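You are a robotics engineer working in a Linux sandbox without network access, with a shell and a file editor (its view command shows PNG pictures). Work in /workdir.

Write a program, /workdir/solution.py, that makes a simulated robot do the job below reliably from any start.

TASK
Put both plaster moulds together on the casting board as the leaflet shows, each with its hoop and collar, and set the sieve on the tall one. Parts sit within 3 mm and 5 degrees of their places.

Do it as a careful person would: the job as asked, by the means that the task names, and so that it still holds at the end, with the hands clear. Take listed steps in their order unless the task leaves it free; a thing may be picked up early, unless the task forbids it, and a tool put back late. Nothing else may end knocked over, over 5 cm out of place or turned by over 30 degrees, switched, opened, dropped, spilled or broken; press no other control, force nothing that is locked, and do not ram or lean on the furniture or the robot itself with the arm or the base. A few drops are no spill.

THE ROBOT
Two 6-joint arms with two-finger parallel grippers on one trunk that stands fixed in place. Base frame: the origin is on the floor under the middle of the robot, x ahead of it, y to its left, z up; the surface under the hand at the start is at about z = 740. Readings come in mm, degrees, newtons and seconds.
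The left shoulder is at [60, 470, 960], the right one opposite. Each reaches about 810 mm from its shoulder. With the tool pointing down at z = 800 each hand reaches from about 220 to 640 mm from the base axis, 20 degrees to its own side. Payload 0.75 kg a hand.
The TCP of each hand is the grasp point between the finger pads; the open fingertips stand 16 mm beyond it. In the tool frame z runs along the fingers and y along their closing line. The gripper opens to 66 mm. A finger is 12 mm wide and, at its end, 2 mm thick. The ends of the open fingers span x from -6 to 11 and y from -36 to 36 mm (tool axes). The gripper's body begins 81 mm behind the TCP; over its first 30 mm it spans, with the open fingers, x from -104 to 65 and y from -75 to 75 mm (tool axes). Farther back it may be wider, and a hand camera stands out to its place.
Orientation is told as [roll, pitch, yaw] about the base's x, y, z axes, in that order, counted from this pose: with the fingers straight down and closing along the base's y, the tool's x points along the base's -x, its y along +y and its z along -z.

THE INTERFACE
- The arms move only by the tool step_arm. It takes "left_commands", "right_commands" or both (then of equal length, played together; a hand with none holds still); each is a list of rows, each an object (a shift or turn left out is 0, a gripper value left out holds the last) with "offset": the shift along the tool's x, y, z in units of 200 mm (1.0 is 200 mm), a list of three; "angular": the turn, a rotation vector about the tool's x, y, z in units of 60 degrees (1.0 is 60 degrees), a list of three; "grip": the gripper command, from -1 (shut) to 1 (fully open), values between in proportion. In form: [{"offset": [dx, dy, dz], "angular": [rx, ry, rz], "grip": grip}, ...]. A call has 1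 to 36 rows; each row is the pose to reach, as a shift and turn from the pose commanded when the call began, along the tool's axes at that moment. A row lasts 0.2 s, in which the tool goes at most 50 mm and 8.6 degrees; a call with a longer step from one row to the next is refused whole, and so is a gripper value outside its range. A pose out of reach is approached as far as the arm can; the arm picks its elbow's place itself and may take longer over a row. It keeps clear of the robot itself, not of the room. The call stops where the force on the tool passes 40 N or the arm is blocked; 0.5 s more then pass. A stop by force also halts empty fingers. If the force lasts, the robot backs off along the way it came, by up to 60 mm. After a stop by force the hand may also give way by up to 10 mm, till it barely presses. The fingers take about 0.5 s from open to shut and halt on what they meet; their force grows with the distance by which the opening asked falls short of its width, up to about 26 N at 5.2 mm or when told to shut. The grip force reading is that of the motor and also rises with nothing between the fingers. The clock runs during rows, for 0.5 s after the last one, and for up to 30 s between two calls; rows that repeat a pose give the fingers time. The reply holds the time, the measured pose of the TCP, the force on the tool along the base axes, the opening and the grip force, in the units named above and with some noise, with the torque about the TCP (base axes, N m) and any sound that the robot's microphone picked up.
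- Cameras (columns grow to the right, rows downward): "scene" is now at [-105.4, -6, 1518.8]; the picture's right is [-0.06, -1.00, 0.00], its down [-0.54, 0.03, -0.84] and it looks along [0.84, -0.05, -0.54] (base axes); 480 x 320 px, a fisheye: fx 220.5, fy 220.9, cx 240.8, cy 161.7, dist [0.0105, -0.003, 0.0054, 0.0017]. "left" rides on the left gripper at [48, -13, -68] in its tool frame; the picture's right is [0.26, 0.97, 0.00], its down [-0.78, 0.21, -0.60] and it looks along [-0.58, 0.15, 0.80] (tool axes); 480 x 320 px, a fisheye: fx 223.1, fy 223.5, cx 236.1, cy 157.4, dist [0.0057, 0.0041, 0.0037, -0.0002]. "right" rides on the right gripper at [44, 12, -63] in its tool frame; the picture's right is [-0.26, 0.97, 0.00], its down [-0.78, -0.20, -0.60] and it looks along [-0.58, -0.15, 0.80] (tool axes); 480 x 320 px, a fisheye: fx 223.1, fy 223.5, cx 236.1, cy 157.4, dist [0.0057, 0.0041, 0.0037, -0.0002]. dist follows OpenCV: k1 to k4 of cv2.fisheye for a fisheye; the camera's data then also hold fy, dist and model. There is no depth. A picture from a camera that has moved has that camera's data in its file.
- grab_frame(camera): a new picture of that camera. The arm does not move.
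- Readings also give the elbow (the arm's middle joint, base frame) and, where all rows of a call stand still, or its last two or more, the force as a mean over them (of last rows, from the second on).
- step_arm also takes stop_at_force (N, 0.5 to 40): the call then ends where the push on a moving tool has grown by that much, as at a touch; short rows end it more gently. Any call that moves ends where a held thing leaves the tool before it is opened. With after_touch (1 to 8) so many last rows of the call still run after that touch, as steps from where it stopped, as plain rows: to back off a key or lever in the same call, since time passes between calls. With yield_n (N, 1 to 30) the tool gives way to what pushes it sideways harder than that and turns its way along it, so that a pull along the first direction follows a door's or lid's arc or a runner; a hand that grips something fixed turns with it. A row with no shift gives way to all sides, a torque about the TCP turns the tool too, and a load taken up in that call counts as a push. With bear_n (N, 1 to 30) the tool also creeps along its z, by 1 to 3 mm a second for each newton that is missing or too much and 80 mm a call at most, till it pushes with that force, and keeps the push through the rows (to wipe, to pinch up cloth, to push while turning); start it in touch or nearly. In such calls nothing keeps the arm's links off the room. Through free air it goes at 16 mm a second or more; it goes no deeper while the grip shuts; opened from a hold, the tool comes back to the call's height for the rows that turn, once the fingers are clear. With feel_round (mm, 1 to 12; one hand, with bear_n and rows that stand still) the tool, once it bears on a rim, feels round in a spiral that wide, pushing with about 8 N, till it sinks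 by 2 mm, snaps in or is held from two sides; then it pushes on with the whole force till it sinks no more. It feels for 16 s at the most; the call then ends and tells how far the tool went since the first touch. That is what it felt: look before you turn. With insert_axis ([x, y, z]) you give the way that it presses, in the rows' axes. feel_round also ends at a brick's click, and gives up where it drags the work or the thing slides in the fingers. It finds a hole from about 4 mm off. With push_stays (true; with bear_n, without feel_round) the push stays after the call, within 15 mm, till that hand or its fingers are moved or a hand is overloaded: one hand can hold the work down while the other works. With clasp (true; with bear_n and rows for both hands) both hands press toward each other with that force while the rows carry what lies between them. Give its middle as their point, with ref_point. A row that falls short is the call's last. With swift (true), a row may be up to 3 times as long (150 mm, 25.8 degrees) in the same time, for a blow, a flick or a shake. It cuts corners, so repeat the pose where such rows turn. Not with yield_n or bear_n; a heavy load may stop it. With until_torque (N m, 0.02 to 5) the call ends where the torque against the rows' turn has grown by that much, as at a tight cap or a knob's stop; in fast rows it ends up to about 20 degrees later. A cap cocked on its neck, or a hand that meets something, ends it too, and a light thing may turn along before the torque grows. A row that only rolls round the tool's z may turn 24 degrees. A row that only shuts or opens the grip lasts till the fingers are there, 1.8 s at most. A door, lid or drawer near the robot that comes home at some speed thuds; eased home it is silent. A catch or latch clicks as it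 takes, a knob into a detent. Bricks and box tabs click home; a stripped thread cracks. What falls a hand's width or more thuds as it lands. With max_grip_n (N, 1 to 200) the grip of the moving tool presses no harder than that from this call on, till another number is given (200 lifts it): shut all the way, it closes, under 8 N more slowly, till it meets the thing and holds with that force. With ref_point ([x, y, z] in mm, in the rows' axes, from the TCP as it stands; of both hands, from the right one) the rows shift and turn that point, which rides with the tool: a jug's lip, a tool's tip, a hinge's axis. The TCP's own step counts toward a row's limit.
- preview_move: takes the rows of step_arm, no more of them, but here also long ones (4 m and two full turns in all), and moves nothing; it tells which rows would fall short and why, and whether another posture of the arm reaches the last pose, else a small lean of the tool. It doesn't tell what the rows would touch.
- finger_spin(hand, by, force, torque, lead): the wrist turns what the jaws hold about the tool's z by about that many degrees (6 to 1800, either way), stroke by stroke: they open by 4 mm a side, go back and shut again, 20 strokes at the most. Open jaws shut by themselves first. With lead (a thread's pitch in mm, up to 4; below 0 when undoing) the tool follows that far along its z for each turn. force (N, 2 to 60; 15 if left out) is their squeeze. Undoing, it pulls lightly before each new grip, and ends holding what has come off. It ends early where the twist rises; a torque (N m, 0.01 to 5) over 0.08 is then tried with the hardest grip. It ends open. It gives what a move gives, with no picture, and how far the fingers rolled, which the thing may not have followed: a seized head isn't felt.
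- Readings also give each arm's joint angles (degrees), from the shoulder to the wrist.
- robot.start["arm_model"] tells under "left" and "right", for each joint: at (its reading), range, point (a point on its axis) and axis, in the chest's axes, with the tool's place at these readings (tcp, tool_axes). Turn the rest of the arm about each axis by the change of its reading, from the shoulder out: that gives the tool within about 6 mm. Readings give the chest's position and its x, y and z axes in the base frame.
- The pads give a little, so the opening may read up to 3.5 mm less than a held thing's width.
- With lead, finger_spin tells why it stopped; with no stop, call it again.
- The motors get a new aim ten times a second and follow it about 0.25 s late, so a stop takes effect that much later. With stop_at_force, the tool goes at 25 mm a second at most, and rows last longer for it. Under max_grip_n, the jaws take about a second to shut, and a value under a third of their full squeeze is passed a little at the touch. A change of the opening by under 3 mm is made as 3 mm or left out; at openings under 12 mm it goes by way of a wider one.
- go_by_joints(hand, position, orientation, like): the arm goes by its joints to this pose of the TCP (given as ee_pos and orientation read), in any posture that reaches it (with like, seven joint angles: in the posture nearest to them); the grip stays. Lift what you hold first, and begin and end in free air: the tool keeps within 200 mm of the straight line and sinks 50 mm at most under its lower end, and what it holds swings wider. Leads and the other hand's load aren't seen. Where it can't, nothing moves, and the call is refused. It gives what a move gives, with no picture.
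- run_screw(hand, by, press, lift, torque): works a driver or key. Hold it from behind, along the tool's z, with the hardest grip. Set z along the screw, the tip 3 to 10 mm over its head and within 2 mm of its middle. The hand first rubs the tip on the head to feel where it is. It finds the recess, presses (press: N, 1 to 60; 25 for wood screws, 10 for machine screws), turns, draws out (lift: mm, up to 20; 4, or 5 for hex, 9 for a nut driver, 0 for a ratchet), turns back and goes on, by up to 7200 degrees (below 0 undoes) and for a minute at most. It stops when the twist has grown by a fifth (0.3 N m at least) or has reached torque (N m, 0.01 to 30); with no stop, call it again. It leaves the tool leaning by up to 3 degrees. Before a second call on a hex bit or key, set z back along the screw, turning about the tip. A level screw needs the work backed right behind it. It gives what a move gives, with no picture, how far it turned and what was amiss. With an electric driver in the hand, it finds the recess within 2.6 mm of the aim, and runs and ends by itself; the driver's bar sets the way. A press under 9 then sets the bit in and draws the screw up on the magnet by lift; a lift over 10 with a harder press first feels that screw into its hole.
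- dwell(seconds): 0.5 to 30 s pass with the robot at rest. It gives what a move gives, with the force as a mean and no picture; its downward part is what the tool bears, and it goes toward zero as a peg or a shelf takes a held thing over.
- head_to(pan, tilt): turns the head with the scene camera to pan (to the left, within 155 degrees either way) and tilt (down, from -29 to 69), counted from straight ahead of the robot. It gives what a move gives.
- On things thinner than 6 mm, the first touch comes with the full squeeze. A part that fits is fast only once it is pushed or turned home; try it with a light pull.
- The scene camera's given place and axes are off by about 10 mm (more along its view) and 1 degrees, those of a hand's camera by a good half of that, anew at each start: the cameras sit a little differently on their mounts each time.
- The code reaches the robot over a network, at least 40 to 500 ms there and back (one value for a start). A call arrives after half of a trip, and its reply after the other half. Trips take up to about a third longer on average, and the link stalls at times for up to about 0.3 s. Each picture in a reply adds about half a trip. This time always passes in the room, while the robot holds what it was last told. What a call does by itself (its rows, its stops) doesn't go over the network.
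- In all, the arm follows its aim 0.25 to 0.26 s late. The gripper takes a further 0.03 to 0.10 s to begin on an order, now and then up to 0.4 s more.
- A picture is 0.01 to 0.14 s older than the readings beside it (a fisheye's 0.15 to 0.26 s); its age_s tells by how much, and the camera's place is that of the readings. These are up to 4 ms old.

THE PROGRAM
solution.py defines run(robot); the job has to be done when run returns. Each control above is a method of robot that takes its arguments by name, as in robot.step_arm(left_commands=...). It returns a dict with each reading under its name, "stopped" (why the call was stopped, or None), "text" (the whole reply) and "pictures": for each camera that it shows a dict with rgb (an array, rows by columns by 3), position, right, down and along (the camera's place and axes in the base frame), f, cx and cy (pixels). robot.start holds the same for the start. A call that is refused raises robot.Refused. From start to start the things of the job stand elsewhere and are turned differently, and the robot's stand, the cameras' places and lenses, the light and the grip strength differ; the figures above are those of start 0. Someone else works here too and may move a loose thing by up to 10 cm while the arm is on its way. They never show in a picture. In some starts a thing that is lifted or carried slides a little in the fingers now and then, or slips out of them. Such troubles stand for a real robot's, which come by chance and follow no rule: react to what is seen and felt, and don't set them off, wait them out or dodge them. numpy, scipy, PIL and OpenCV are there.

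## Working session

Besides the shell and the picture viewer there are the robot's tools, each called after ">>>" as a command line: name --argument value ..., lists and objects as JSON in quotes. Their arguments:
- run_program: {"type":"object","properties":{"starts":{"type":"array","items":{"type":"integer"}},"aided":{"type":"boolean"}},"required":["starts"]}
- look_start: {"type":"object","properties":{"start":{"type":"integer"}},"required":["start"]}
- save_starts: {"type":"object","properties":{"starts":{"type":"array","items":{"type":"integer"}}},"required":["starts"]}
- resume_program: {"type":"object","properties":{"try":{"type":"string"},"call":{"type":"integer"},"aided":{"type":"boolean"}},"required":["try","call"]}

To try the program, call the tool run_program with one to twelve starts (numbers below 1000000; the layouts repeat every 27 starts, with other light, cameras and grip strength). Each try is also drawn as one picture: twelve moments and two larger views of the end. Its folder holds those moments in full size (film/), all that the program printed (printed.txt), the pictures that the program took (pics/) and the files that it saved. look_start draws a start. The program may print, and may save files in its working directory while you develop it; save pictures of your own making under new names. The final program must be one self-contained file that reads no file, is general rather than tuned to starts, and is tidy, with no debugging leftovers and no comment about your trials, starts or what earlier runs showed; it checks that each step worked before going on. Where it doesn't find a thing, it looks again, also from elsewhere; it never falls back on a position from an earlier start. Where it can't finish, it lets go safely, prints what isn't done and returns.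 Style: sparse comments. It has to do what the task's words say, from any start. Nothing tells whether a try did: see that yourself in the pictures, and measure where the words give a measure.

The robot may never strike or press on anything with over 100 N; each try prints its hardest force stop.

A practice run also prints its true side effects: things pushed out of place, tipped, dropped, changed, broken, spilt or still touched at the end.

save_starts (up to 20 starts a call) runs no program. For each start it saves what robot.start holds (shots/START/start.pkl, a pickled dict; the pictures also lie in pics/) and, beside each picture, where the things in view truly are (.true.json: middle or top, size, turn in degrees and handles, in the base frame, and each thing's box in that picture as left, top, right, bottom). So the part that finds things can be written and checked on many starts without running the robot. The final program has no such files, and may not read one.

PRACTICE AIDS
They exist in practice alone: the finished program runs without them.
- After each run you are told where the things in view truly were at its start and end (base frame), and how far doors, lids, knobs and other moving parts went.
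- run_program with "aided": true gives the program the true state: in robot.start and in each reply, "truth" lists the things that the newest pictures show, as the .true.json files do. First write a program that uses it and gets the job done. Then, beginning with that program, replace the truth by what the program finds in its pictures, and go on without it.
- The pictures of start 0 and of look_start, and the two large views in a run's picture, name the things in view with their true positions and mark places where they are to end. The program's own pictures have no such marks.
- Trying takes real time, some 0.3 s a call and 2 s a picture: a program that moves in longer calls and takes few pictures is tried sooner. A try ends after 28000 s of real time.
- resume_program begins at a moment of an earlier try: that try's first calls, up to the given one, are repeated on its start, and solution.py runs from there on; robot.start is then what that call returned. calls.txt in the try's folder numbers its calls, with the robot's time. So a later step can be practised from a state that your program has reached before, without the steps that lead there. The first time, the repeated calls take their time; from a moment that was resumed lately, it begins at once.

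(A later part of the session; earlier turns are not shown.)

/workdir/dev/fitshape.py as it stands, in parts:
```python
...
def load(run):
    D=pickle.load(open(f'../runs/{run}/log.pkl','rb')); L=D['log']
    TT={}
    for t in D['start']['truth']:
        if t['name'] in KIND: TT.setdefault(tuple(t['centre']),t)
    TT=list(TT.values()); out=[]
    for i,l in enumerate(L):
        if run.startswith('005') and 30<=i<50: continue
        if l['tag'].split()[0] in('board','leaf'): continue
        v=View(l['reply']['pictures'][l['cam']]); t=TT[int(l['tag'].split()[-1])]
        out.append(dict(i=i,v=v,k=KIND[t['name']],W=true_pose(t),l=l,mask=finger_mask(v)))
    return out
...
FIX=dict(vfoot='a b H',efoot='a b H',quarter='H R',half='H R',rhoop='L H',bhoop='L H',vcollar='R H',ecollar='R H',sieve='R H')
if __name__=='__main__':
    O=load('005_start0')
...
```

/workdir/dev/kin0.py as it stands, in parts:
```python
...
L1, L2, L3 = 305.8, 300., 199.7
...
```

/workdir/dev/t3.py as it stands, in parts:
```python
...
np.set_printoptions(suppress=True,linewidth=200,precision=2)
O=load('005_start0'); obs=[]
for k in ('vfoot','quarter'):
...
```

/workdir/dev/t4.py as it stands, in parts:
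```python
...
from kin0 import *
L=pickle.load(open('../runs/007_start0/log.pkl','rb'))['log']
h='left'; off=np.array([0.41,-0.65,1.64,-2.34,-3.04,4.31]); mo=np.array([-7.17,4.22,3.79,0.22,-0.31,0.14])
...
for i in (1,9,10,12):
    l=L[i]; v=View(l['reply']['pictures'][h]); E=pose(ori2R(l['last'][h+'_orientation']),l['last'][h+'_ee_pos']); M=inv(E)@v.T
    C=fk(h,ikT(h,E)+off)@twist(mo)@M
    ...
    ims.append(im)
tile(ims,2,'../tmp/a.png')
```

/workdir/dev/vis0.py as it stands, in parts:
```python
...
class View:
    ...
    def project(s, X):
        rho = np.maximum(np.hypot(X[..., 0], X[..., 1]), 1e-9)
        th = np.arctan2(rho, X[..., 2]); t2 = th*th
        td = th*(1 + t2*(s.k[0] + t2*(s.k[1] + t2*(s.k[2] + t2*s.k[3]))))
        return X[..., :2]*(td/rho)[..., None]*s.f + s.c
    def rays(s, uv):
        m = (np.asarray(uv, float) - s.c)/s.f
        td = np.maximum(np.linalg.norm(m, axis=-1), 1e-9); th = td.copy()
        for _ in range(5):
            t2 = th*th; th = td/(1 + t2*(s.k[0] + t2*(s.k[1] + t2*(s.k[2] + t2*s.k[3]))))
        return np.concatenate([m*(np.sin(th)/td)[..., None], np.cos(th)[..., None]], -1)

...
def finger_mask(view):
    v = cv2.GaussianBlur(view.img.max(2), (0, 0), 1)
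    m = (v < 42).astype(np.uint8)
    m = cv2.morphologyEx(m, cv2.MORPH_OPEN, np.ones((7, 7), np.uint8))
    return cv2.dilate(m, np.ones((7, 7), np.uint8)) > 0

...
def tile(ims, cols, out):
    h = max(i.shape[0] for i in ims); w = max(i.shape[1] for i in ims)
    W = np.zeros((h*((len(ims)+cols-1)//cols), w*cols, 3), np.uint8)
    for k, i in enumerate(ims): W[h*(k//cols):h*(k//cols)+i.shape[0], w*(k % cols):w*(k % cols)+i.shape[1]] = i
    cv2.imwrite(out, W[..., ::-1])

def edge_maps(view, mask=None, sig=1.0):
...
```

View /workdir/tmp/a.png

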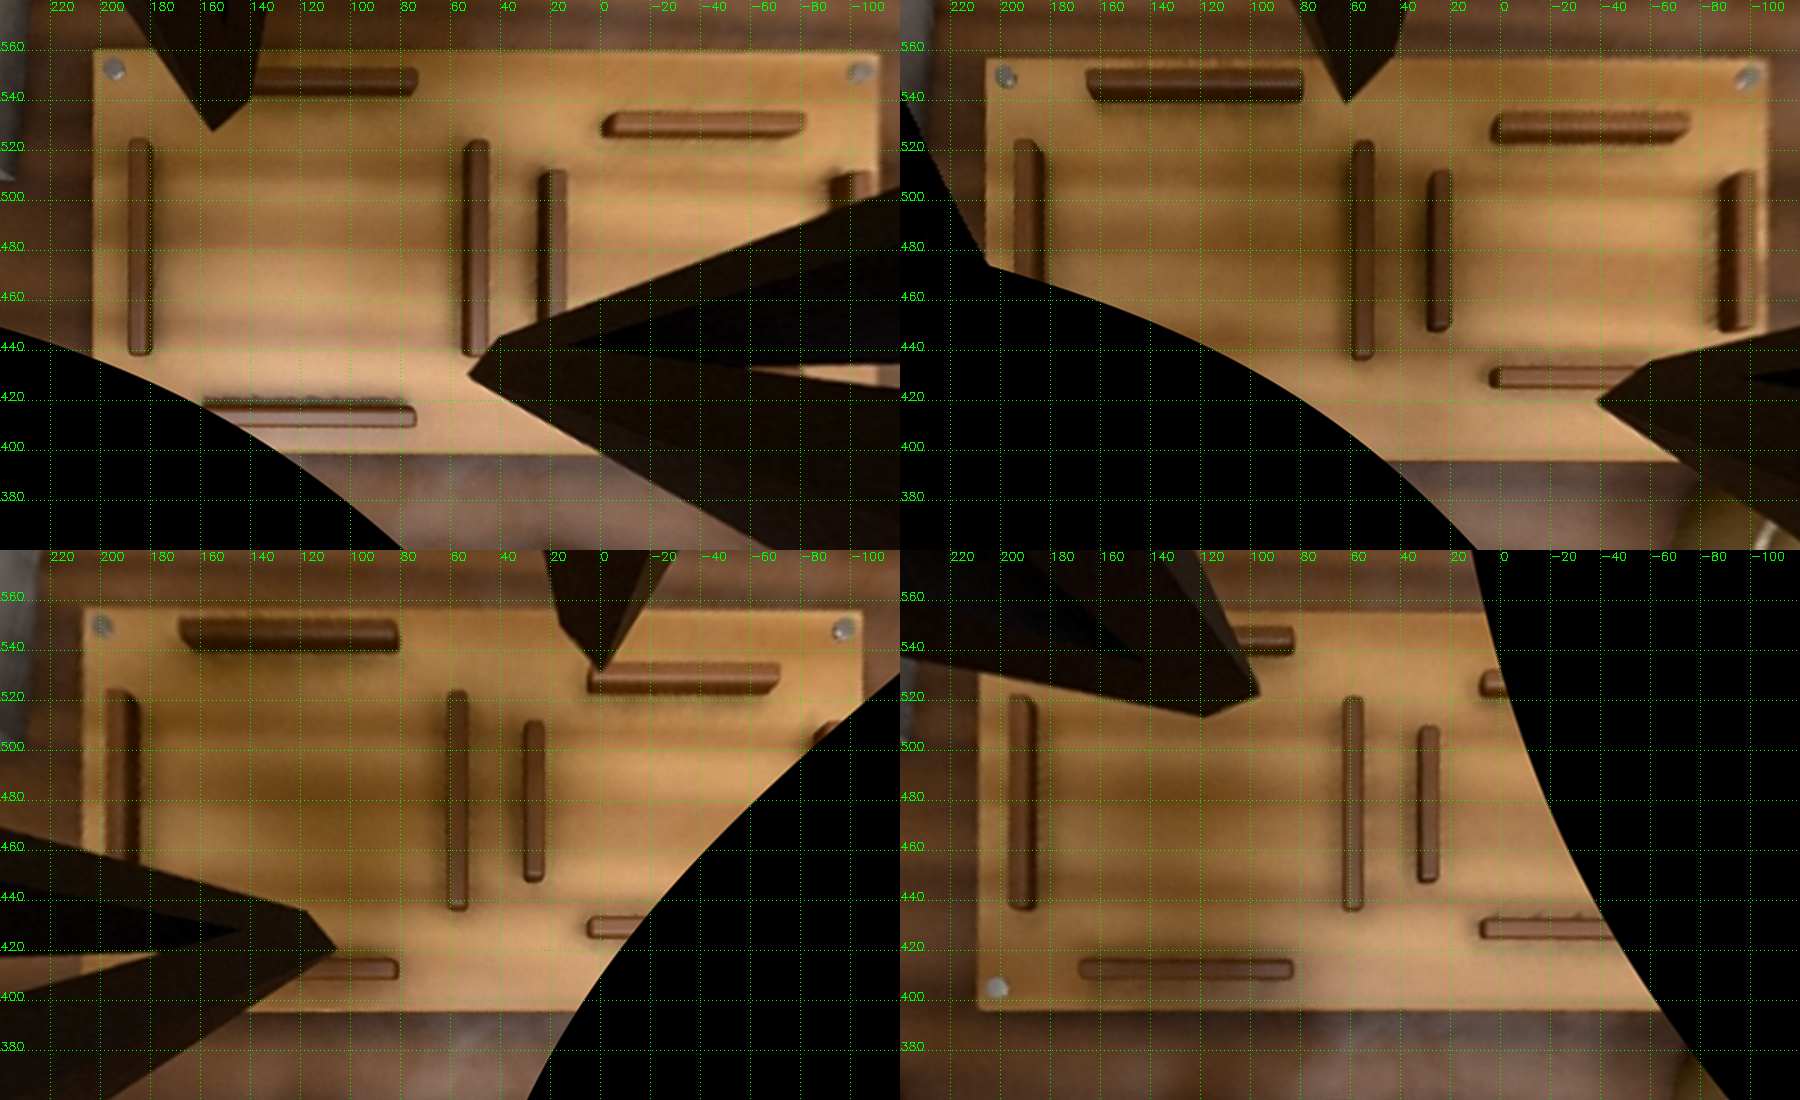

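```bash
cd /workdir/dev; cat > a_geom.py <<'E'
import time

import cv2
import numpy as np
from scipy.spatial.transform import Rotation

TABLE = 740.0
SIDES = ('left', 'right')


# ---------------------------------------------------------------- geometry

def unit(v):
    return v / np.maximum(np.linalg.norm(v, axis=-1, keepdims=True), 1e-9)


def pose(R=None, p=(0, 0, 0)):
    T = np.eye(4)
    if R is not None:
        T[:3, :3] = R
    T[:3, 3] = p
    return T


def shift(x, y, z):
    return pose(None, (x, y, z))


def turn(axis, deg):
    i, j = {'x': (1, 2), 'y': (2, 0), 'z': (0, 1)}[axis]
    c, s = np.cos(np.radians(deg)), np.sin(np.radians(deg))
    T = np.eye(4)
    T[i, i], T[i, j], T[j, i], T[j, j] = c, -s, s, c
    return T


def planar(x, y, z, yaw):
    return shift(x, y, z) @ turn('z', yaw)


def inv(T):
    return pose(T[:3, :3].T, -T[:3, :3].T @ T[:3, 3])


def apply(T, P):
    return np.asarray(P) @ T[:3, :3].T + T[:3, 3]


def twist(x):
    return pose(cv2.Rodrigues(np.radians(np.array(x[3:6], float)))[0], x[:3])


def untwist(T):
    return np.r_[T[:3, 3], Rotation.from_matrix(T[:3, :3]).as_rotvec(degrees=True)]


def adjoint(T):
    """Takes a small twist in T's axes (mm, degrees) to the base's (mm, radians)."""
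    R, A = T[:3, :3], np.zeros((6, 6))
    A[:3, :3] = R
    A[3:, 3:] = np.radians(R)
    A[:3, 3:] = np.cross(T[:3, 3], A[3:, 3:].T).T
    return A


def yaw_of(T):
    return np.degrees(np.arctan2(T[1, 0] - T[0, 1], T[0, 0] + T[1, 1]))


def tilt_of(T):
    return np.degrees(np.arccos(np.clip(T[2, 2], -1, 1)))


def wrap(angle, period=360):
    return (angle + period / 2) % period - period / 2


# -------------------------------------------------------------- kinematics

SHOULDER = {'left': np.array([60.0, 470, 960]), 'right': np.array([60.0, -470, 960])}
UPPER, FORE, HAND = 305.8, 300.0, 199.7
DOWN = turn('y', 180)


def joint_frames(side, q):
    frames, T = [], shift(*SHOULDER[side])
    for axis, angle, length in zip('zyyzyz', q, (0, 0, UPPER, FORE, 0, 0)):
        T = T @ shift(0, 0, length) @ turn(axis, angle)
        frames.append(T)
    return frames


def forward(side, q):
    return joint_frames(side, q)[-1] @ shift(0, 0, HAND)


def inverse(side, T):
    """Elbow-up joint angles; NaN where the wrist can't get there."""
    w = T[:3, 3] - T[:3, 2] * HAND - SHOULDER[side]
    d = np.linalg.norm(w)
    if not 50 < d < UPPER + FORE:
        return np.full(6, np.nan)
    base = np.degrees(np.arctan2(w[1], w[0]))
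    lift = np.degrees(np.arccos(w[2] / d) - np.arccos((UPPER**2 + d * d - FORE**2) / (2 * UPPER * d)))
    bend = 180 - np.degrees(np.arccos((UPPER**2 + FORE**2 - d * d) / (2 * UPPER * FORE)))
    M = (turn('z', base) @ turn('y', lift + bend)).T @ T
    wrist = np.degrees([np.arctan2(M[1, 2], M[0, 2]), np.arccos(np.clip(M[2, 2], -1, 1)), np.arctan2(M[2, 1], -M[2, 0])])
    return np.r_[base, lift, bend, wrist]


def read_pose(reply, side):
    R = Rotation.from_euler('xyz', reply[side + '_orientation'], degrees=True).as_matrix()
    return pose(R @ DOWN[:3, :3], reply[side + '_ee_pos'])
E
cat > b_shape.py <<'E'
from a_geom import *


# ------------------------------------------------------------- part models

class Shape:
    """A turned profile (r, z, and 0 where the corner shows no edge), or a sector of it, with boxes."""

    def __init__(self, profile=(), span=180, boxes=(), lines=(), bore=0, pitch=3.0):
        self.profile = np.array([(*p, 1)[:3] for p in profile], float).reshape(-1, 3)
        self.span, self.bore, self.pitch = np.radians(span), bore, pitch
        self.boxes = np.array(boxes, float).reshape(-1, 2, 3)
        lines, points, tangents = list(lines), [], []
        for r, z, sharp in self.profile:
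            if sharp:
                n = int(2 * self.span * r / pitch) + 2
                a = self.span * ((np.arange(n) + .5) * 2 / n - 1)
                points.append(np.c_[r * np.cos(a), r * np.sin(a), np.full(n, z)])
                tangents.append(np.c_[-np.sin(a), np.cos(a), np.zeros(n)])
        if span < 180:
            for a in (-self.span, self.span):
                cut = np.c_[np.outer(self.profile[:, 0], [np.cos(a), np.sin(a)]), self.profile[:, 1]]
                lines += list(zip(np.roll(cut, 1, 0), cut))
        for box in self.boxes:
            for i, j, k in np.ndindex(2, 2, 3):
                lines.append([[box[np.roll([end, i, j], k)[m], m] for m in range(3)] for end in (0, 1)])
        for a, b in np.array(lines, float).reshape(-1, 2, 3):
            n = int(np.linalg.norm(b - a) / pitch + .4)
            points.append(a + (np.arange(n)[:, None] + .5) / max(n, 1) * (b - a))
            tangents.append(np.tile(unit(b - a), (n, 1)))
        self.points, self.tangents = np.vstack(points), np.vstack(tangents)
        self.low, self.high = self.points.min(0), self.points.max(0)
        self.middle = (self.low + self.high) / 2
        self.radius = np.linalg.norm(self.points - self.middle, axis=1).max() + 1
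        start, step = np.roll(self.profile[:, :2], 1, 0), self.profile[:, :2] - np.roll(self.profile[:, :2], 1, 0)
        rims = [np.r_[a + d * (i + .5) / n, d] for a, d in zip(start, step) if d[1] > 0 and (not bore or a[0] < .7 * bore)
                for n in [int(np.hypot(*d) / pitch + .6)] for i in range(n)]
        self.rims = np.array(rims).reshape(-1, 4)
        section = np.zeros((480, 400), np.uint8)
        if len(self.profile):
            outline = np.where(self.profile[:, :2] * [1, 0] + [0, 1] > .01, self.profile[:, :2], -2)
            cv2.fillPoly(section, [np.round((outline + [0, 2]) * 64).astype(np.int32)], 1, shift=4)
        self.section = cv2.erode(section, np.ones((5, 5), np.uint8)) > 0

    def edges(self, eye):
        """Edge points and their directions, with the outlines of round walls as seen from eye."""
        r, z, dr, dz = self.rims.T
        c = (dz * r + dr * (eye[2] - z)) / (dz * np.hypot(eye[0], eye[1]) + 1e-9)
        P, D, shown = [self.points], [self.tangents], [np.ones(len(self.points), bool)]
        for sign in (-1, 1):
            a = wrap(np.arctan2(eye[1], eye[0]) + sign * np.arccos(np.clip(c, -1, 1)), 2 * np.pi)
            P.append(np.c_[r * np.cos(a), r * np.sin(a), z])
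            D.append(unit(np.c_[dr * np.cos(a), dr * np.sin(a), dz]))
            shown.append((abs(c) < 1) & (abs(a) <= self.span))
        return np.vstack(P), np.vstack(D), np.concatenate(shown)

    def inside(self, X):
        x, y, z = X[..., 0], X[..., 1], X[..., 2]
        r = np.sqrt(x * x + y * y)
        hit = np.zeros(r.shape, bool)
        for low, high in self.boxes + [[.35], [-.35]]:
            hit |= (x > low[0]) & (x < high[0]) & (y > low[1]) & (y < high[1]) & (z > low[2]) & (z < high[2])
        hit &= r >= self.bore
        if len(self.profile):
            turned = self.section[np.clip(z * 4 + 8.5, 0, 479).astype(int), np.clip(r * 4 + .5, 0, 399).astype(int)]
            if self.span < 3:
                turned &= x * np.sin(self.span) - abs(y) * np.cos(self.span) > .35
            hit |= turned
        return hit

    def hides(self, P, eye):
        """Which of the points lie behind this shape as seen from eye (both in its own axes)."""
        ray, length = unit(eye - P), np.linalg.norm(eye - P, axis=1)
        ends = (np.stack([self.low - 1, self.high + 1])[:, None] - P) / np.where(abs(ray) < 1e-6, 1e-6, ray)
        enter, leave = np.maximum(ends.min(0).max(1), .9), np.minimum(ends.max(0).min(1), length)
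        hidden, k = np.zeros(len(P), bool), np.flatnonzero(enter < leave)
        t = enter[k, None] + (leave - enter)[k, None] * np.linspace(0, 1, 30) ** 1.5
        hidden[k] = self.inside((P[k, None] + ray[k, None] * t[..., None]).astype(np.float32)).any(1)
        return hidden
E
cat > parts_par.py <<'E'
from b_shape import *
import json,os
def foot(p, ribs):
    a, b, H, zs, zf, rb, cb, hb, rr, cr, hr = [p[k] for k in 'a b H zs zf rb cb hb rr cr hr'.split()]
    prof = [(0, 0, 0), (rr+cr+.6, 0, 0), (rr+cr+.6, zs, 0), (rr+cr, zs), (rr, zs-hr), (rr, zf), (rb, zf), (rb, H-hb), (rb-cb, H), (0, H, 0)]
    L = [apply(turn('z',an),[(rb+3, y, z),(rr-2, y, z)]) for an in ribs for y, z in ((-p['rw'], zf), (p['rw'], zf))]
    return Shape(prof, boxes=[(-a, -b, p['z0'], a, b, zs)], bore=rr+cr, lines=L)
def quarter(p):
    prof = [(p['rb'], p['z0']), (p['R'], p['z0']), (p['R'], p['zs']), (p['r'], p['zs']), (p['r'], p['zc'], 0), (p['rt'], p['H']), (p['rc']+p['cc'], p['H']), (p['rc'], p['H']-p['hc']), (p['rc'], p['zb']), (p['rn'], p['zb']), (p['rm'], p['zn'])]
    prof += [(p['r%d' % i], z, 0) for i, z in enumerate((72, 62, 53, 43, 34, 26))] + [(p['rb'], p['zk'])]
    return Shape(prof, span=45, pitch=2.5)
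def half(p):
    prof = [(p['rb'], p['z0']), (p['R'], p['z0']), (p['R'], p['zs']), (p['r'], p['zs']), (p['r'], p['zc'], 0), (p['rt'], p['H']), (p['rc']+p['cc'], p['H']), (p['rc'], p['H']-p['hc']), (p['rc'], p['zb']), (p['rn'], p['zb'])]
    prof += [(p['r%d' % i], z, 0) for i, z in enumerate((45, 36, 28, 21))] + [(p['rb'], p['zk'])]
    return Shape(prof, span=90, pitch=2.5)
def hoop(p):
    prof = [(p['ri'], 0), (p['ro'], 0), (p['ro'], p['H']), (p['ri'], p['H'])]
    return Shape(prof, boxes=[(p['ro']-1, -p['w'], p['z0'], p['L'], p['w'], p['z1']), (-p['L'], -p['w'], p['z0'], 1-p['ro'], p['w'], p['z1'])])
def collar(p):
    prof = [(p['ri'], 0), (p['rs'], 0), (p['rs'], p['zs'], 0), (p['R'], p['zs']), (p['R'], p['H']-p['hR']), (p['R']-p['cR'], p['H']), (p['rc']+p['cc'], p['H']), (p['rc'], p['H']-p['hc']), (p['rc'], p['zb']), (p['rj'], p['zb'])]
    return Shape(prof)
def sieve(p):
    prof = [(0, 0, 0), (p['rs'], 0), (p['rs'], p['zs'], 0), (p['R'], p['zs']), (p['R'], p['H']), (p['ri'], p['H']), (p['ri'], p['zb']), (p['rm'], p['zb']), (p['rm'], p['zm'],0), (0, p['zm'], 0)]
    return Shape(prof)
def board(p):
    B=[(-p['a'],-p['b'],0,p['a'],p['b'],p['H'])]; w=p['w']
    for c,dx,dy,lx,ly in ((p['yv'],p['v'],p['v'],p['lv'],p['lv']),(p['ye'],p['ex'],p['ey'],p['lx'],p['ly'])):
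        for s in (-1,1):
            B+=[(s*dx-w,c-ly,p['H'],s*dx+w,c+ly,p['H']+p['h']),(-lx,c+s*dy-w,p['H'],lx,c+s*dy+w,p['H']+p['h'])]
    return Shape(boxes=B,pitch=4)
PAR = dict(
 board=dict(a=80,b=155,H=15,w=4,h=5,yv=72,ye=-83,v=65.5,lv=41.5,ex=49.5,ey=58.5,lx=30,ly=36),
 vfoot=dict(a=59, b=59, H=32, zs=24, zf=16, rb=22, cb=3, hb=3, rr=50, cr=2.5, hr=3, rw=1.8, z0=0),
 efoot=dict(a=52, b=43, H=32, zs=24, zf=16, rb=14, cb=3, hb=3, rr=37, cr=2.5, hr=3, rw=1.8, z0=0),
 quarter=dict(rb=22.6, R=49.3, z0=6, zs=57.7, r=44.7, zc=93.8, rt=41.9, H=100, rc=26.3, cc=1.8, hc=3.4, zb=93, rn=17.8, rm=17.4, zn=82.8, r0=21.5, r1=28.5, r2=32.8, r3=35.1, r4=33.6, r5=30.4, zk=15.8),
 half=dict(rb=14.5, R=36, z0=4, zs=32, r=32.5, zc=54, rt=30, H=60, rc=22.5, cc=1.8, hc=3.4, zb=53, rn=21, r0=21, r1=20, r2=18, r3=16, zk=16),
 rhoop=dict(ri=45.3, ro=49, H=16, w=5.5, L=69, z0=1, z1=15),
 bhoop=dict(ri=33.3, ro=37, H=16, w=5.5, L=57, z0=1, z1=15),
 vcollar=dict(ri=17.5, rs=25.5, zs=6, R=40.5, H=30, hR=1.5, cR=1.5, rc=24, cc=1.8, hc=3.4, zb=23, rj=17.5),
 ecollar=dict(ri=18, rs=22, zs=6, R=28.5, H=24, hR=1.5, cR=1.5, rc=20.5, cc=1.8, hc=3.4, zb=17, rj=18.5),
 sieve=dict(rs=23, zs=6.3, R=29, H=34, ri=25.8, zb=8, rm=20.7, zm=7))
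if os.path.exists('/workdir/dev/par2.json'):
    for k,v in json.load(open('/workdir/dev/par2.json')).items(): PAR[k].update({a:b for a,b in v.items() if a in PAR[k]})
BUILD = dict(board=board,vfoot=lambda p: foot(p, (45, 135, 225, 315)), efoot=lambda p: foot(p, (0, 180)), quarter=quarter, half=half, rhoop=hoop, bhoop=hoop, vcollar=collar, ecollar=collar, sieve=sieve)
SHAPES={k:BUILD[k](PAR[k]) for k in PAR}
KIND = {'vase mould foot': 'vfoot', 'vase mould quarter': 'quarter', 'red hoop': 'rhoop', 'vase mould collar': 'vcollar', 'yellow slip sieve': 'sieve', 'egg cup mould foot': 'efoot', 'egg cup mould half': 'half', 'blue hoop': 'bhoop', 'egg cup mould collar': 'ecollar'}
def true_pose(t):
    k = KIND[t['name']]; c = t['centre']; z = t['foot_top_z'][0]
    if k == 'quarter': return planar(c[0], c[1], z, t['yaw']-90) @ planar(-32.6, 0, 0, 0)
    if k == 'half': return planar(c[0], c[1], z, t['yaw']-90) @ planar(-18, 0, 0, 0)
    return planar(c[0], c[1], z, t['yaw'])
E
cat > ba_off.py <<'E'
from parts_par import *
import pickle, sys
np.set_printoptions(suppress=True,linewidth=220,precision=2)
from vis0 import View as V0, finger_mask, edge_maps, tile
NAMES='off0 off1 off2 off3 off4 off5 mx my mz mrx mry mrz bx by bz brx bry L1 L2 sag1 sag2 sag3 sag4 pl0 pl1 pl2 pl3 pl4 pl5 g0 g1 g2 g3 g4 g5'.split()
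SIG=np.array([1.5,1.5,2,4,4,4, 6,6,6,.7,.7,.7, 2,2,2,.2,.2,1,1, .1,.1,1,1, .4,.2,.2,.4,.4,.4, .5,.5,.5,.5,.5,.5])
def grav(h,q):
    F=joint_frames(h,q); T=F[-1]@shift(0,0,HAND); ax=[F[i][:3,2 if i in (0,3,5) else 1] for i in range(6)]
    M=[(apply(F[1],[0,0,150.]),1.,2),(apply(F[2],[0,0,170.]),1.,3),(apply(F[4],[0,0,20.]),.4,5),(apply(T,[10,0,-110.]),.8,6)]
    return np.array([sum(np.cross(p-F[i][:3,3],[0,0,-9.81e-3*m])@ax[i] for p,m,n in M if i<n) for i in range(6)])
def camera(v,c,d):
    q=v.q+c[:6]+d+np.r_[0,c[19:23],0]*(v.tau-[0,9,4.5,0,0,0])+c[23:29]*v.dir+c[29:35]*(v.q-[0,40,80,0,60,0])/100
    T=shift(*SHOULDER[v.cam])@twist([*c[12:17],0])
    for axis,a,l in zip('zyyzyz',q,(0,0,UPPER+c[17],FORE+c[18],0,0)): T=T@shift(0,0,l)@turn(axis,a)
    return T@shift(0,0,HAND)@twist(c[6:12])@v.M
def find_edges(view, uv, n, reach):
    s = np.arange(-reach-1, reach+1.01, .5); t = np.c_[-n[:, 1], n[:, 0]]; prof = 0
    for k in (-1, 0, 1):
        q = (uv[:, None] + s[None, :, None]*n[:, None] + k*t[:, None]).astype(np.float32)
        prof = prof + cv2.remap(view.img, q[..., 0], q[..., 1], cv2.INTER_CUBIC, borderMode=cv2.BORDER_REPLICATE)/3
    dp=prof[:, 2:] - prof[:, :-2]; g = np.linalg.norm(dp, axis=-1); s = s[1:-1]
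    peak = (g[:, 1:-1] >= g[:, :-2]) & (g[:, 1:-1] > g[:, 2:])
    score = np.sqrt(g[:, 1:-1])*peak*np.exp(-.5*(s[1:-1]/(.6*reach))**2)
    i = score.argmax(1)+1; r = np.arange(len(uv)); a, b, c = g[r, i-1], g[r, i], g[r, i+1]
    off = s[i] + .5*np.clip(.5*(a-c)/np.minimum(a-2*b+c, -1e-6), -1, 1)
    return off, b*(score.max(1) > 0), np.tanh(dp[r,i].sum(1)/60)
def shown(v,C,things,j):
    k,W=things[j]; S=SHAPES[k]; T=inv(C)@W; eye=inv(T)[:3,3]
    P,D,ok=S.edges(eye); idx=np.flatnonzero(ok)
    X=apply(T,P[idx]); uv=(v.project(X)-v.c)*(1+v.lens[0]/100)+v.c+v.lens[1:3]
    m=(uv>4).all(1)&(uv<[475,315]).all(1)&(np.linalg.norm(uv-v.c,axis=1)<232)
    q=np.clip(np.round(uv).astype(int),0,[479,319]); m&=~v.mask[q[:,1],q[:,0]]
    idx,X,uv=idx[m],X[m],uv[m]
    for k2,W2 in things:
        if len(idx)<5: break
        A=inv(W2)@W; mid=apply(inv(C)@W2,SHAPES[k2].middle)
        if (np.linalg.norm(np.cross(unit(X),mid),axis=1)>SHAPES[k2].radius).all(): continue
        m=~SHAPES[k2].hides(apply(A,P[idx]),apply(A,eye)); idx,X,uv=idx[m],X[m],uv[m]
    t=v.project(X+.2*D[idx]@T[:3,:3].T)-v.project(X)
    return idx,X,uv,unit(np.c_[t[:,1],-t[:,0]]),np.linalg.norm(t,axis=1)*5*S.pitch,eye,T
def recentre(v,things,cal,radius=40,maxd=420):
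    C=camera(v,cal,v.d); M=edge_maps(v,v.mask,1.5); R=[shown(v,C,things,j) for j in range(len(things)) if np.linalg.norm(things[j][1][:3,3]-C[:3,3])<maxd]
    X=np.vstack([r[1] for r in R]); n=np.vstack([r[3] for r in R]); st=1+len(X)//500; X,n=X[::st],n[::st]
    b=np.round(np.arctan2(n[:,1],n[:,0])*12/np.pi).astype(int)%12; best=(-1,)
    for ro in (-6,-3,0,3,6):
      for dz in (-12,0,12):
        A=shift(0,0,dz)@turn('z',ro); q=np.clip(np.round(v.project(apply(A,X))).astype(int),radius-80,[559-radius,399-radius])+80
        S=np.zeros((2*radius+1,)*2,np.float32)
        for (x,y),o in zip(q,b): S+=M[o,y-radius:y+radius+1,x-radius:x+radius+1]
        j,i=np.unravel_index(S.argmax(),S.shape)
        if S.max()>best[0]:
            mid=apply(A,np.median(unit(X),0)*200); e=v.rays(v.project(mid)+[i-radius,j-radius]); best=(S.max(),pose(Rotation.from_rotvec(np.cross(unit(mid),e)).as_matrix())@A)
    Cn=C@inv(best[1]); v.d=v.d+inverse(v.cam,Cn@inv(v.M)@inv(twist(cal[6:12])))-inverse(v.cam,C@inv(v.M)@inv(twist(cal[6:12])))
def load(runs):
    views=[]; things=None
    for run in runs:
        D=pickle.load(open(f'../runs/{run}/log.pkl','rb'))
        if things is None:
            TT={tuple(t['centre']):t for t in D['start']['truth'] if t['name'] in KIND}
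            things=[[KIND[t['name']],true_pose(t)] for t in TT.values()]
        prev={}
        for i,l in enumerate(D['log']):
            h=l['cam']
            if h=='scene' or (run.startswith('005') and 30<=i<50): continue
            v=V0(l['reply']['pictures'][h]); v.cam=h; v.name=f'{run[:3]}.{i}'; v.mask=finger_mask(v); v.d=np.zeros(6); v.lens=np.zeros(4); v.tag=l['tag']
            v.M=inv(read_pose(l['last'],h))@v.T; views.append(v)
    for h in SIDES:
        M=twist(np.mean([untwist(v.M) for v in views if v.cam==h],0)); p=None
        for v in views:
            if v.cam==h:
                v.M=M; v.q=inverse(h,v.T@inv(M)); v.tau=grav(h,v.q); v.dir=np.zeros(6) if p is None else np.clip((v.q-p)/1.,-1,1); p=v.q
    return views,things
def step(scenes,reach,free={},sig=SIG,sd=.15,maxd=420,verbose=False,tsig=(.4,.4,.02,.02,.02,.4),dmg=1):
    """scenes: dicts with views, things, T0, cal, lens"""
    names=[(k,n) for k in free for n in free[k]]; NS=len(names); NC=len(SIG)
    Sd={}
    for k,n in names:
        for e in (.02,-.02,.005):
            s=BUILD[k]({**PAR[k],n:PAR[k][n]+e})
            if len(s.points)==len(SHAPES[k].points) and len(s.rims)==len(SHAPES[k].rims): Sd[k,n]=(s,e); break
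    o=NS
    for sc in scenes:
        sc['o']={h:o+i*(NC+4) for i,h in enumerate(SIDES)}; o+=2*(NC+4); sc['ot']=o; o+=6*len(sc['things'])
    H=np.zeros((o,o)); g=np.zeros(o); back=[]; stats={}
    for sc in scenes:
        things=sc['things']
        for v in sc['views']:
            c=sc['cal'][v.cam]; v.lens=sc['lens'][v.cam]; C=camera(v,c,v.d); Ci=inv(C); A=adjoint(C)
            def dcam(c2,d2):
                D=Ci@camera(v,c2,d2); return A@np.r_[D[:3,3],np.degrees([D[2,1],D[0,2],D[1,0]])]/1e-3
            Jc=np.stack([dcam(c+1e-3*e,v.d) for e in np.eye(NC)],1)
            Hv=np.zeros((o+6,o+6)); gv=np.zeros(o+6); v.res=[]
            for j,(k,W) in enumerate(things):
                if np.linalg.norm(W[:3,3]-C[:3,3])>maxd: continue
                idx,X,uv,n,sp,eye,T=shown(v,C,things,j)
                if len(idx)<12: continue
                off,gr,pol=find_edges(v,uv,n,reach); r=-off-v.lens[3]*-pol
                w=np.clip((gr-6)/40,0,1)/(1+(r/(reach*.3))**2)**1.5*np.minimum(sp/3,1)*2/max(1,reach/2)**2
                u0=v.project(X); G=np.stack([((v.project(X+.01*e)-u0)*n).sum(1)/.01 for e in np.eye(3)],1)
                Gw=G@C[:3,:3].T; Xw=apply(C,X); row=np.c_[Gw,np.cross(Xw,Gw)]
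                P0=SHAPES[k].edges(eye)[0][idx]; sh=[i for i,(a,b) in enumerate(names) if a==k and (a,b) in Sd]
                Js=[((Sd[names[i]][0].edges(eye)[0][idx]-P0)@T[:3,:3].T*G).sum(1)/Sd[names[i]][1] for i in sh]
                J=np.c_[np.array(Js).reshape(-1,len(idx)).T,-row@Jc,((uv-v.c)*n).sum(1)/100,n,pol,row@adjoint(W),-row@Jc[:,:6]]
                ix=np.r_[sh,sc['o'][v.cam]+np.arange(NC+4),sc['ot']+6*j+np.arange(6),o+np.arange(6)].astype(int)
                Hv[np.ix_(ix,ix)]+=J.T@(J*w[:,None]); gv[ix]+=J.T@(w*r)
                if (gr>25).any(): stats.setdefault(k,[]).append(np.median(abs(r[gr>25]))); v.res.append(np.median(abs(r[gr>25])))
            s2=sd**2*(1+dmg*np.sum((v.d/sd)**2)/12)
            Hv[o:,o:]+=np.eye(6)/s2; gv[o:]+=v.d/s2
            K=np.linalg.inv(Hv[o:,o:]); B=Hv[:o,o:]
            H+=Hv[:o,:o]-B@K@B.T; g+=gv[:o]-B@K@gv[o:]; back.append((v,K,B.copy(),gv[o:].copy()))
        for h in SIDES:
            ix=sc['o'][h]+np.arange(NC+4); s=np.r_[sig,1,2,2,.3]; H[ix,ix]+=1/s**2; g[ix]+=np.r_[sc['cal'][h],sc['lens'][h]]/s**2
        for j,(k,W) in enumerate(things):
            ix=sc['ot']+6*j+np.arange(6); s=np.array(tsig if k!='board' else (20,20,.02,.02,.02,5),float)
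            if k in('vcollar','ecollar','sieve'): s[5]=.01
            H[ix,ix]+=1/s**2; g[ix]+=untwist(inv(sc['T0'][j])@W)/s**2
    H[range(NS),range(NS)]+=1/.7**2
    Cov=np.linalg.inv(H); x=-Cov@g; SD=np.sqrt(np.diag(Cov))
    for (k,n),d in zip(names,x): PAR[k][n]+=float(d)
    for k in free: SHAPES[k]=BUILD[k](PAR[k])
    for v,K,B,gd in back: v.d=v.d-K@(gd+B.T@x)
    for sc in scenes:
        for h in SIDES:
            a=sc['o'][h]; sc['cal'][h]+=x[a:a+NC]; sc['lens'][h]+=x[a+NC:a+NC+4]
            if verbose:
                print(h,' '.join(f'{n}={c:.2f}({s:.2f})' for n,c,s in zip(NAMES+['f','cx','cy','bias'],np.r_[sc['cal'][h],sc['lens'][h]],SD[a:]) if s>2e-3))
                print('   d mad',1.48*np.median(abs(np.array([v.d for v in sc['views'] if v.cam==h])),0))
        for j,t in enumerate(sc['things']): t[1]=t[1]@twist(x[sc['ot']+6*j:][:6])
    if verbose:
        for k in free: print(k,' '.join(f'{n}={PAR[k][n]:.2f}'+(f'({SD[i]:.2f})' if SD[i]>.12 else '') for i,(a,n) in enumerate(names) if a==k))
    print('reach',reach,{k:round(float(np.median(s)),2) for k,s in stats.items()})
def draw(v,sc,crop=(0,0,480,320),s=2):
    im=cv2.resize(v.rgb,None,fx=s,fy=s,interpolation=cv2.INTER_CUBIC); C=camera(v,sc['cal'][v.cam],v.d); v.lens=sc['lens'][v.cam]
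    for j in range(len(sc['things'])):
        for u in (shown(v,C,sc['things'],j)[2]+.5)*s-.5: cv2.circle(im,(int(round(u[0]*8)),int(round(u[1]*8))),7,(0,255,0),-1,cv2.LINE_AA,3)
    im=np.ascontiguousarray(im[crop[1]*s:crop[3]*s,crop[0]*s:crop[2]*s][::-1,::-1]); cv2.putText(im,v.name,(3,14),0,.5,(255,255,0)); return im
def scene(runs,bpose):
    views,things=load(runs); things.append(['board',bpose])
    return dict(views=views,things=things,T0=[t[1].copy() for t in things],cal={h:np.zeros(len(SIG)) for h in SIDES},lens={h:np.zeros(4) for h in SIDES})
def init(sc):
    for rep in range(2):
        for v in sc['views']: v.d=np.zeros(6); recentre(v,sc['things'],sc['cal'][v.cam],40 if rep==0 else 15)
        s=SIG.copy(); s[12:]=1e-3
        for r in (6,5,4,3): step([sc],r,sig=s,sd=.7,dmg=3)
if __name__=='__main__':
    sc=scene(['005_start0','007_start0'],planar(477,51,740,0)); t=time.time(); init(sc); print(time.time()-t)
    for v in sc['views']: v.__dict__.pop('_maps1.5',None)
    pickle.dump(sc,open('../tmp/sc0.pkl','wb'))
    step([sc],3,verbose=True)
    tile([draw(v,sc,(0,0,480,240),2) for v in sc['views'][::20]],2,'../tmp/a.png')
E
python3 ba_off.py
```

```text
reach 6 {'vfoot': 1.15, 'rhoop': 1.03, 'board': 1.39, 'quarter': 1.85, 'vcollar': 1.27, 'sieve': 1.6, 'half': 1.6, 'efoot': 2.04, 'bhoop': 1.59, 'ecollar': 1.63}
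reach 5 {'vfoot': 0.86, 'rhoop': 0.88, 'board': 1.14, 'quarter': 1.36, 'vcollar': 1.14, 'sieve': 1.21, 'half': 1.37, 'efoot': 1.61, 'bhoop': 1.36, 'ecollar': 1.41}
reach 4 {'vfoot': 0.59, 'rhoop': 0.76, 'board': 0.96, 'quarter': 1.06, 'vcollar': 1.0, 'sieve': 0.93, 'half': 1.18, 'efoot': 1.3, 'bhoop': 1.06, 'ecollar': 1.21}
reach 3 {'vfoot': 0.42, 'rhoop': 0.63, 'board': 0.81, 'quarter': 0.83, 'vcollar': 0.81, 'sieve': 0.88, 'half': 0.95, 'efoot': 1.08, 'bhoop': 0.88, 'ecollar': 1.05}
reach 6 {'vfoot': 0.98, 'rhoop': 0.84, 'board': 1.21, 'quarter': 1.29, 'vcollar': 1.08, 'sieve': 1.17, 'half': 1.25, 'efoot': 1.68, 'bhoop': 1.44, 'ecollar': 1.42}/workdir/dev/ba_off.py:32: RuntimeWarning: invalid value encountered in cast
  q=np.clip(np.round(uv).astype(int),0,[479,319]); m&=~v.mask[q[:,1],q[:,0]]
numpy/linalg/_linalg.py:2431: RuntimeWarning: invalid value encountered in det
  r = _umath_linalg.det(a, signature=signature)
Traceback (most recent call last):
  File "/workdir/dev/ba_off.py", line 146, in <module>
    sc=scene(['005_start0','007_start0'],planar(477,51,740,0)); t=time.time(); init(sc); print(time.time()-t)
                                                                               ~~~~^^^^
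  File "/workdir/dev/ba_off.py", line 144, in init
    for r in (6,5,4,3): step([sc],r,sig=s,sd=.7,dmg=3)
                        ~~~~^^^^^^^^^^^^^^^^^^^^^^^^^^
  File "/workdir/dev/ba_off.py", line 116, in step
    H[ix,ix]+=1/s**2; g[ix]+=untwist(inv(sc['T0'][j])@W)/s**2
                             ~~~~~~~^^^^^^^^^^^^^^^^^^^^
  File "/workdir/dev/a_geom.py", line 54, in untwist
    return np.r_[T[:3, 3], Rotation.from_matrix(T[:3, :3]).as_rotvec(degrees=True)]
                           ~~~~~~~~~~~~~~~~~~~~^^^^^^^^^^^
  File "scipy/spatial/transform/_rotation.pyx", line 1159, in scipy.spatial.transform._rotation.Rotation.from_matrix
numpy.linalg.LinAlgError: SVD did not converge
```

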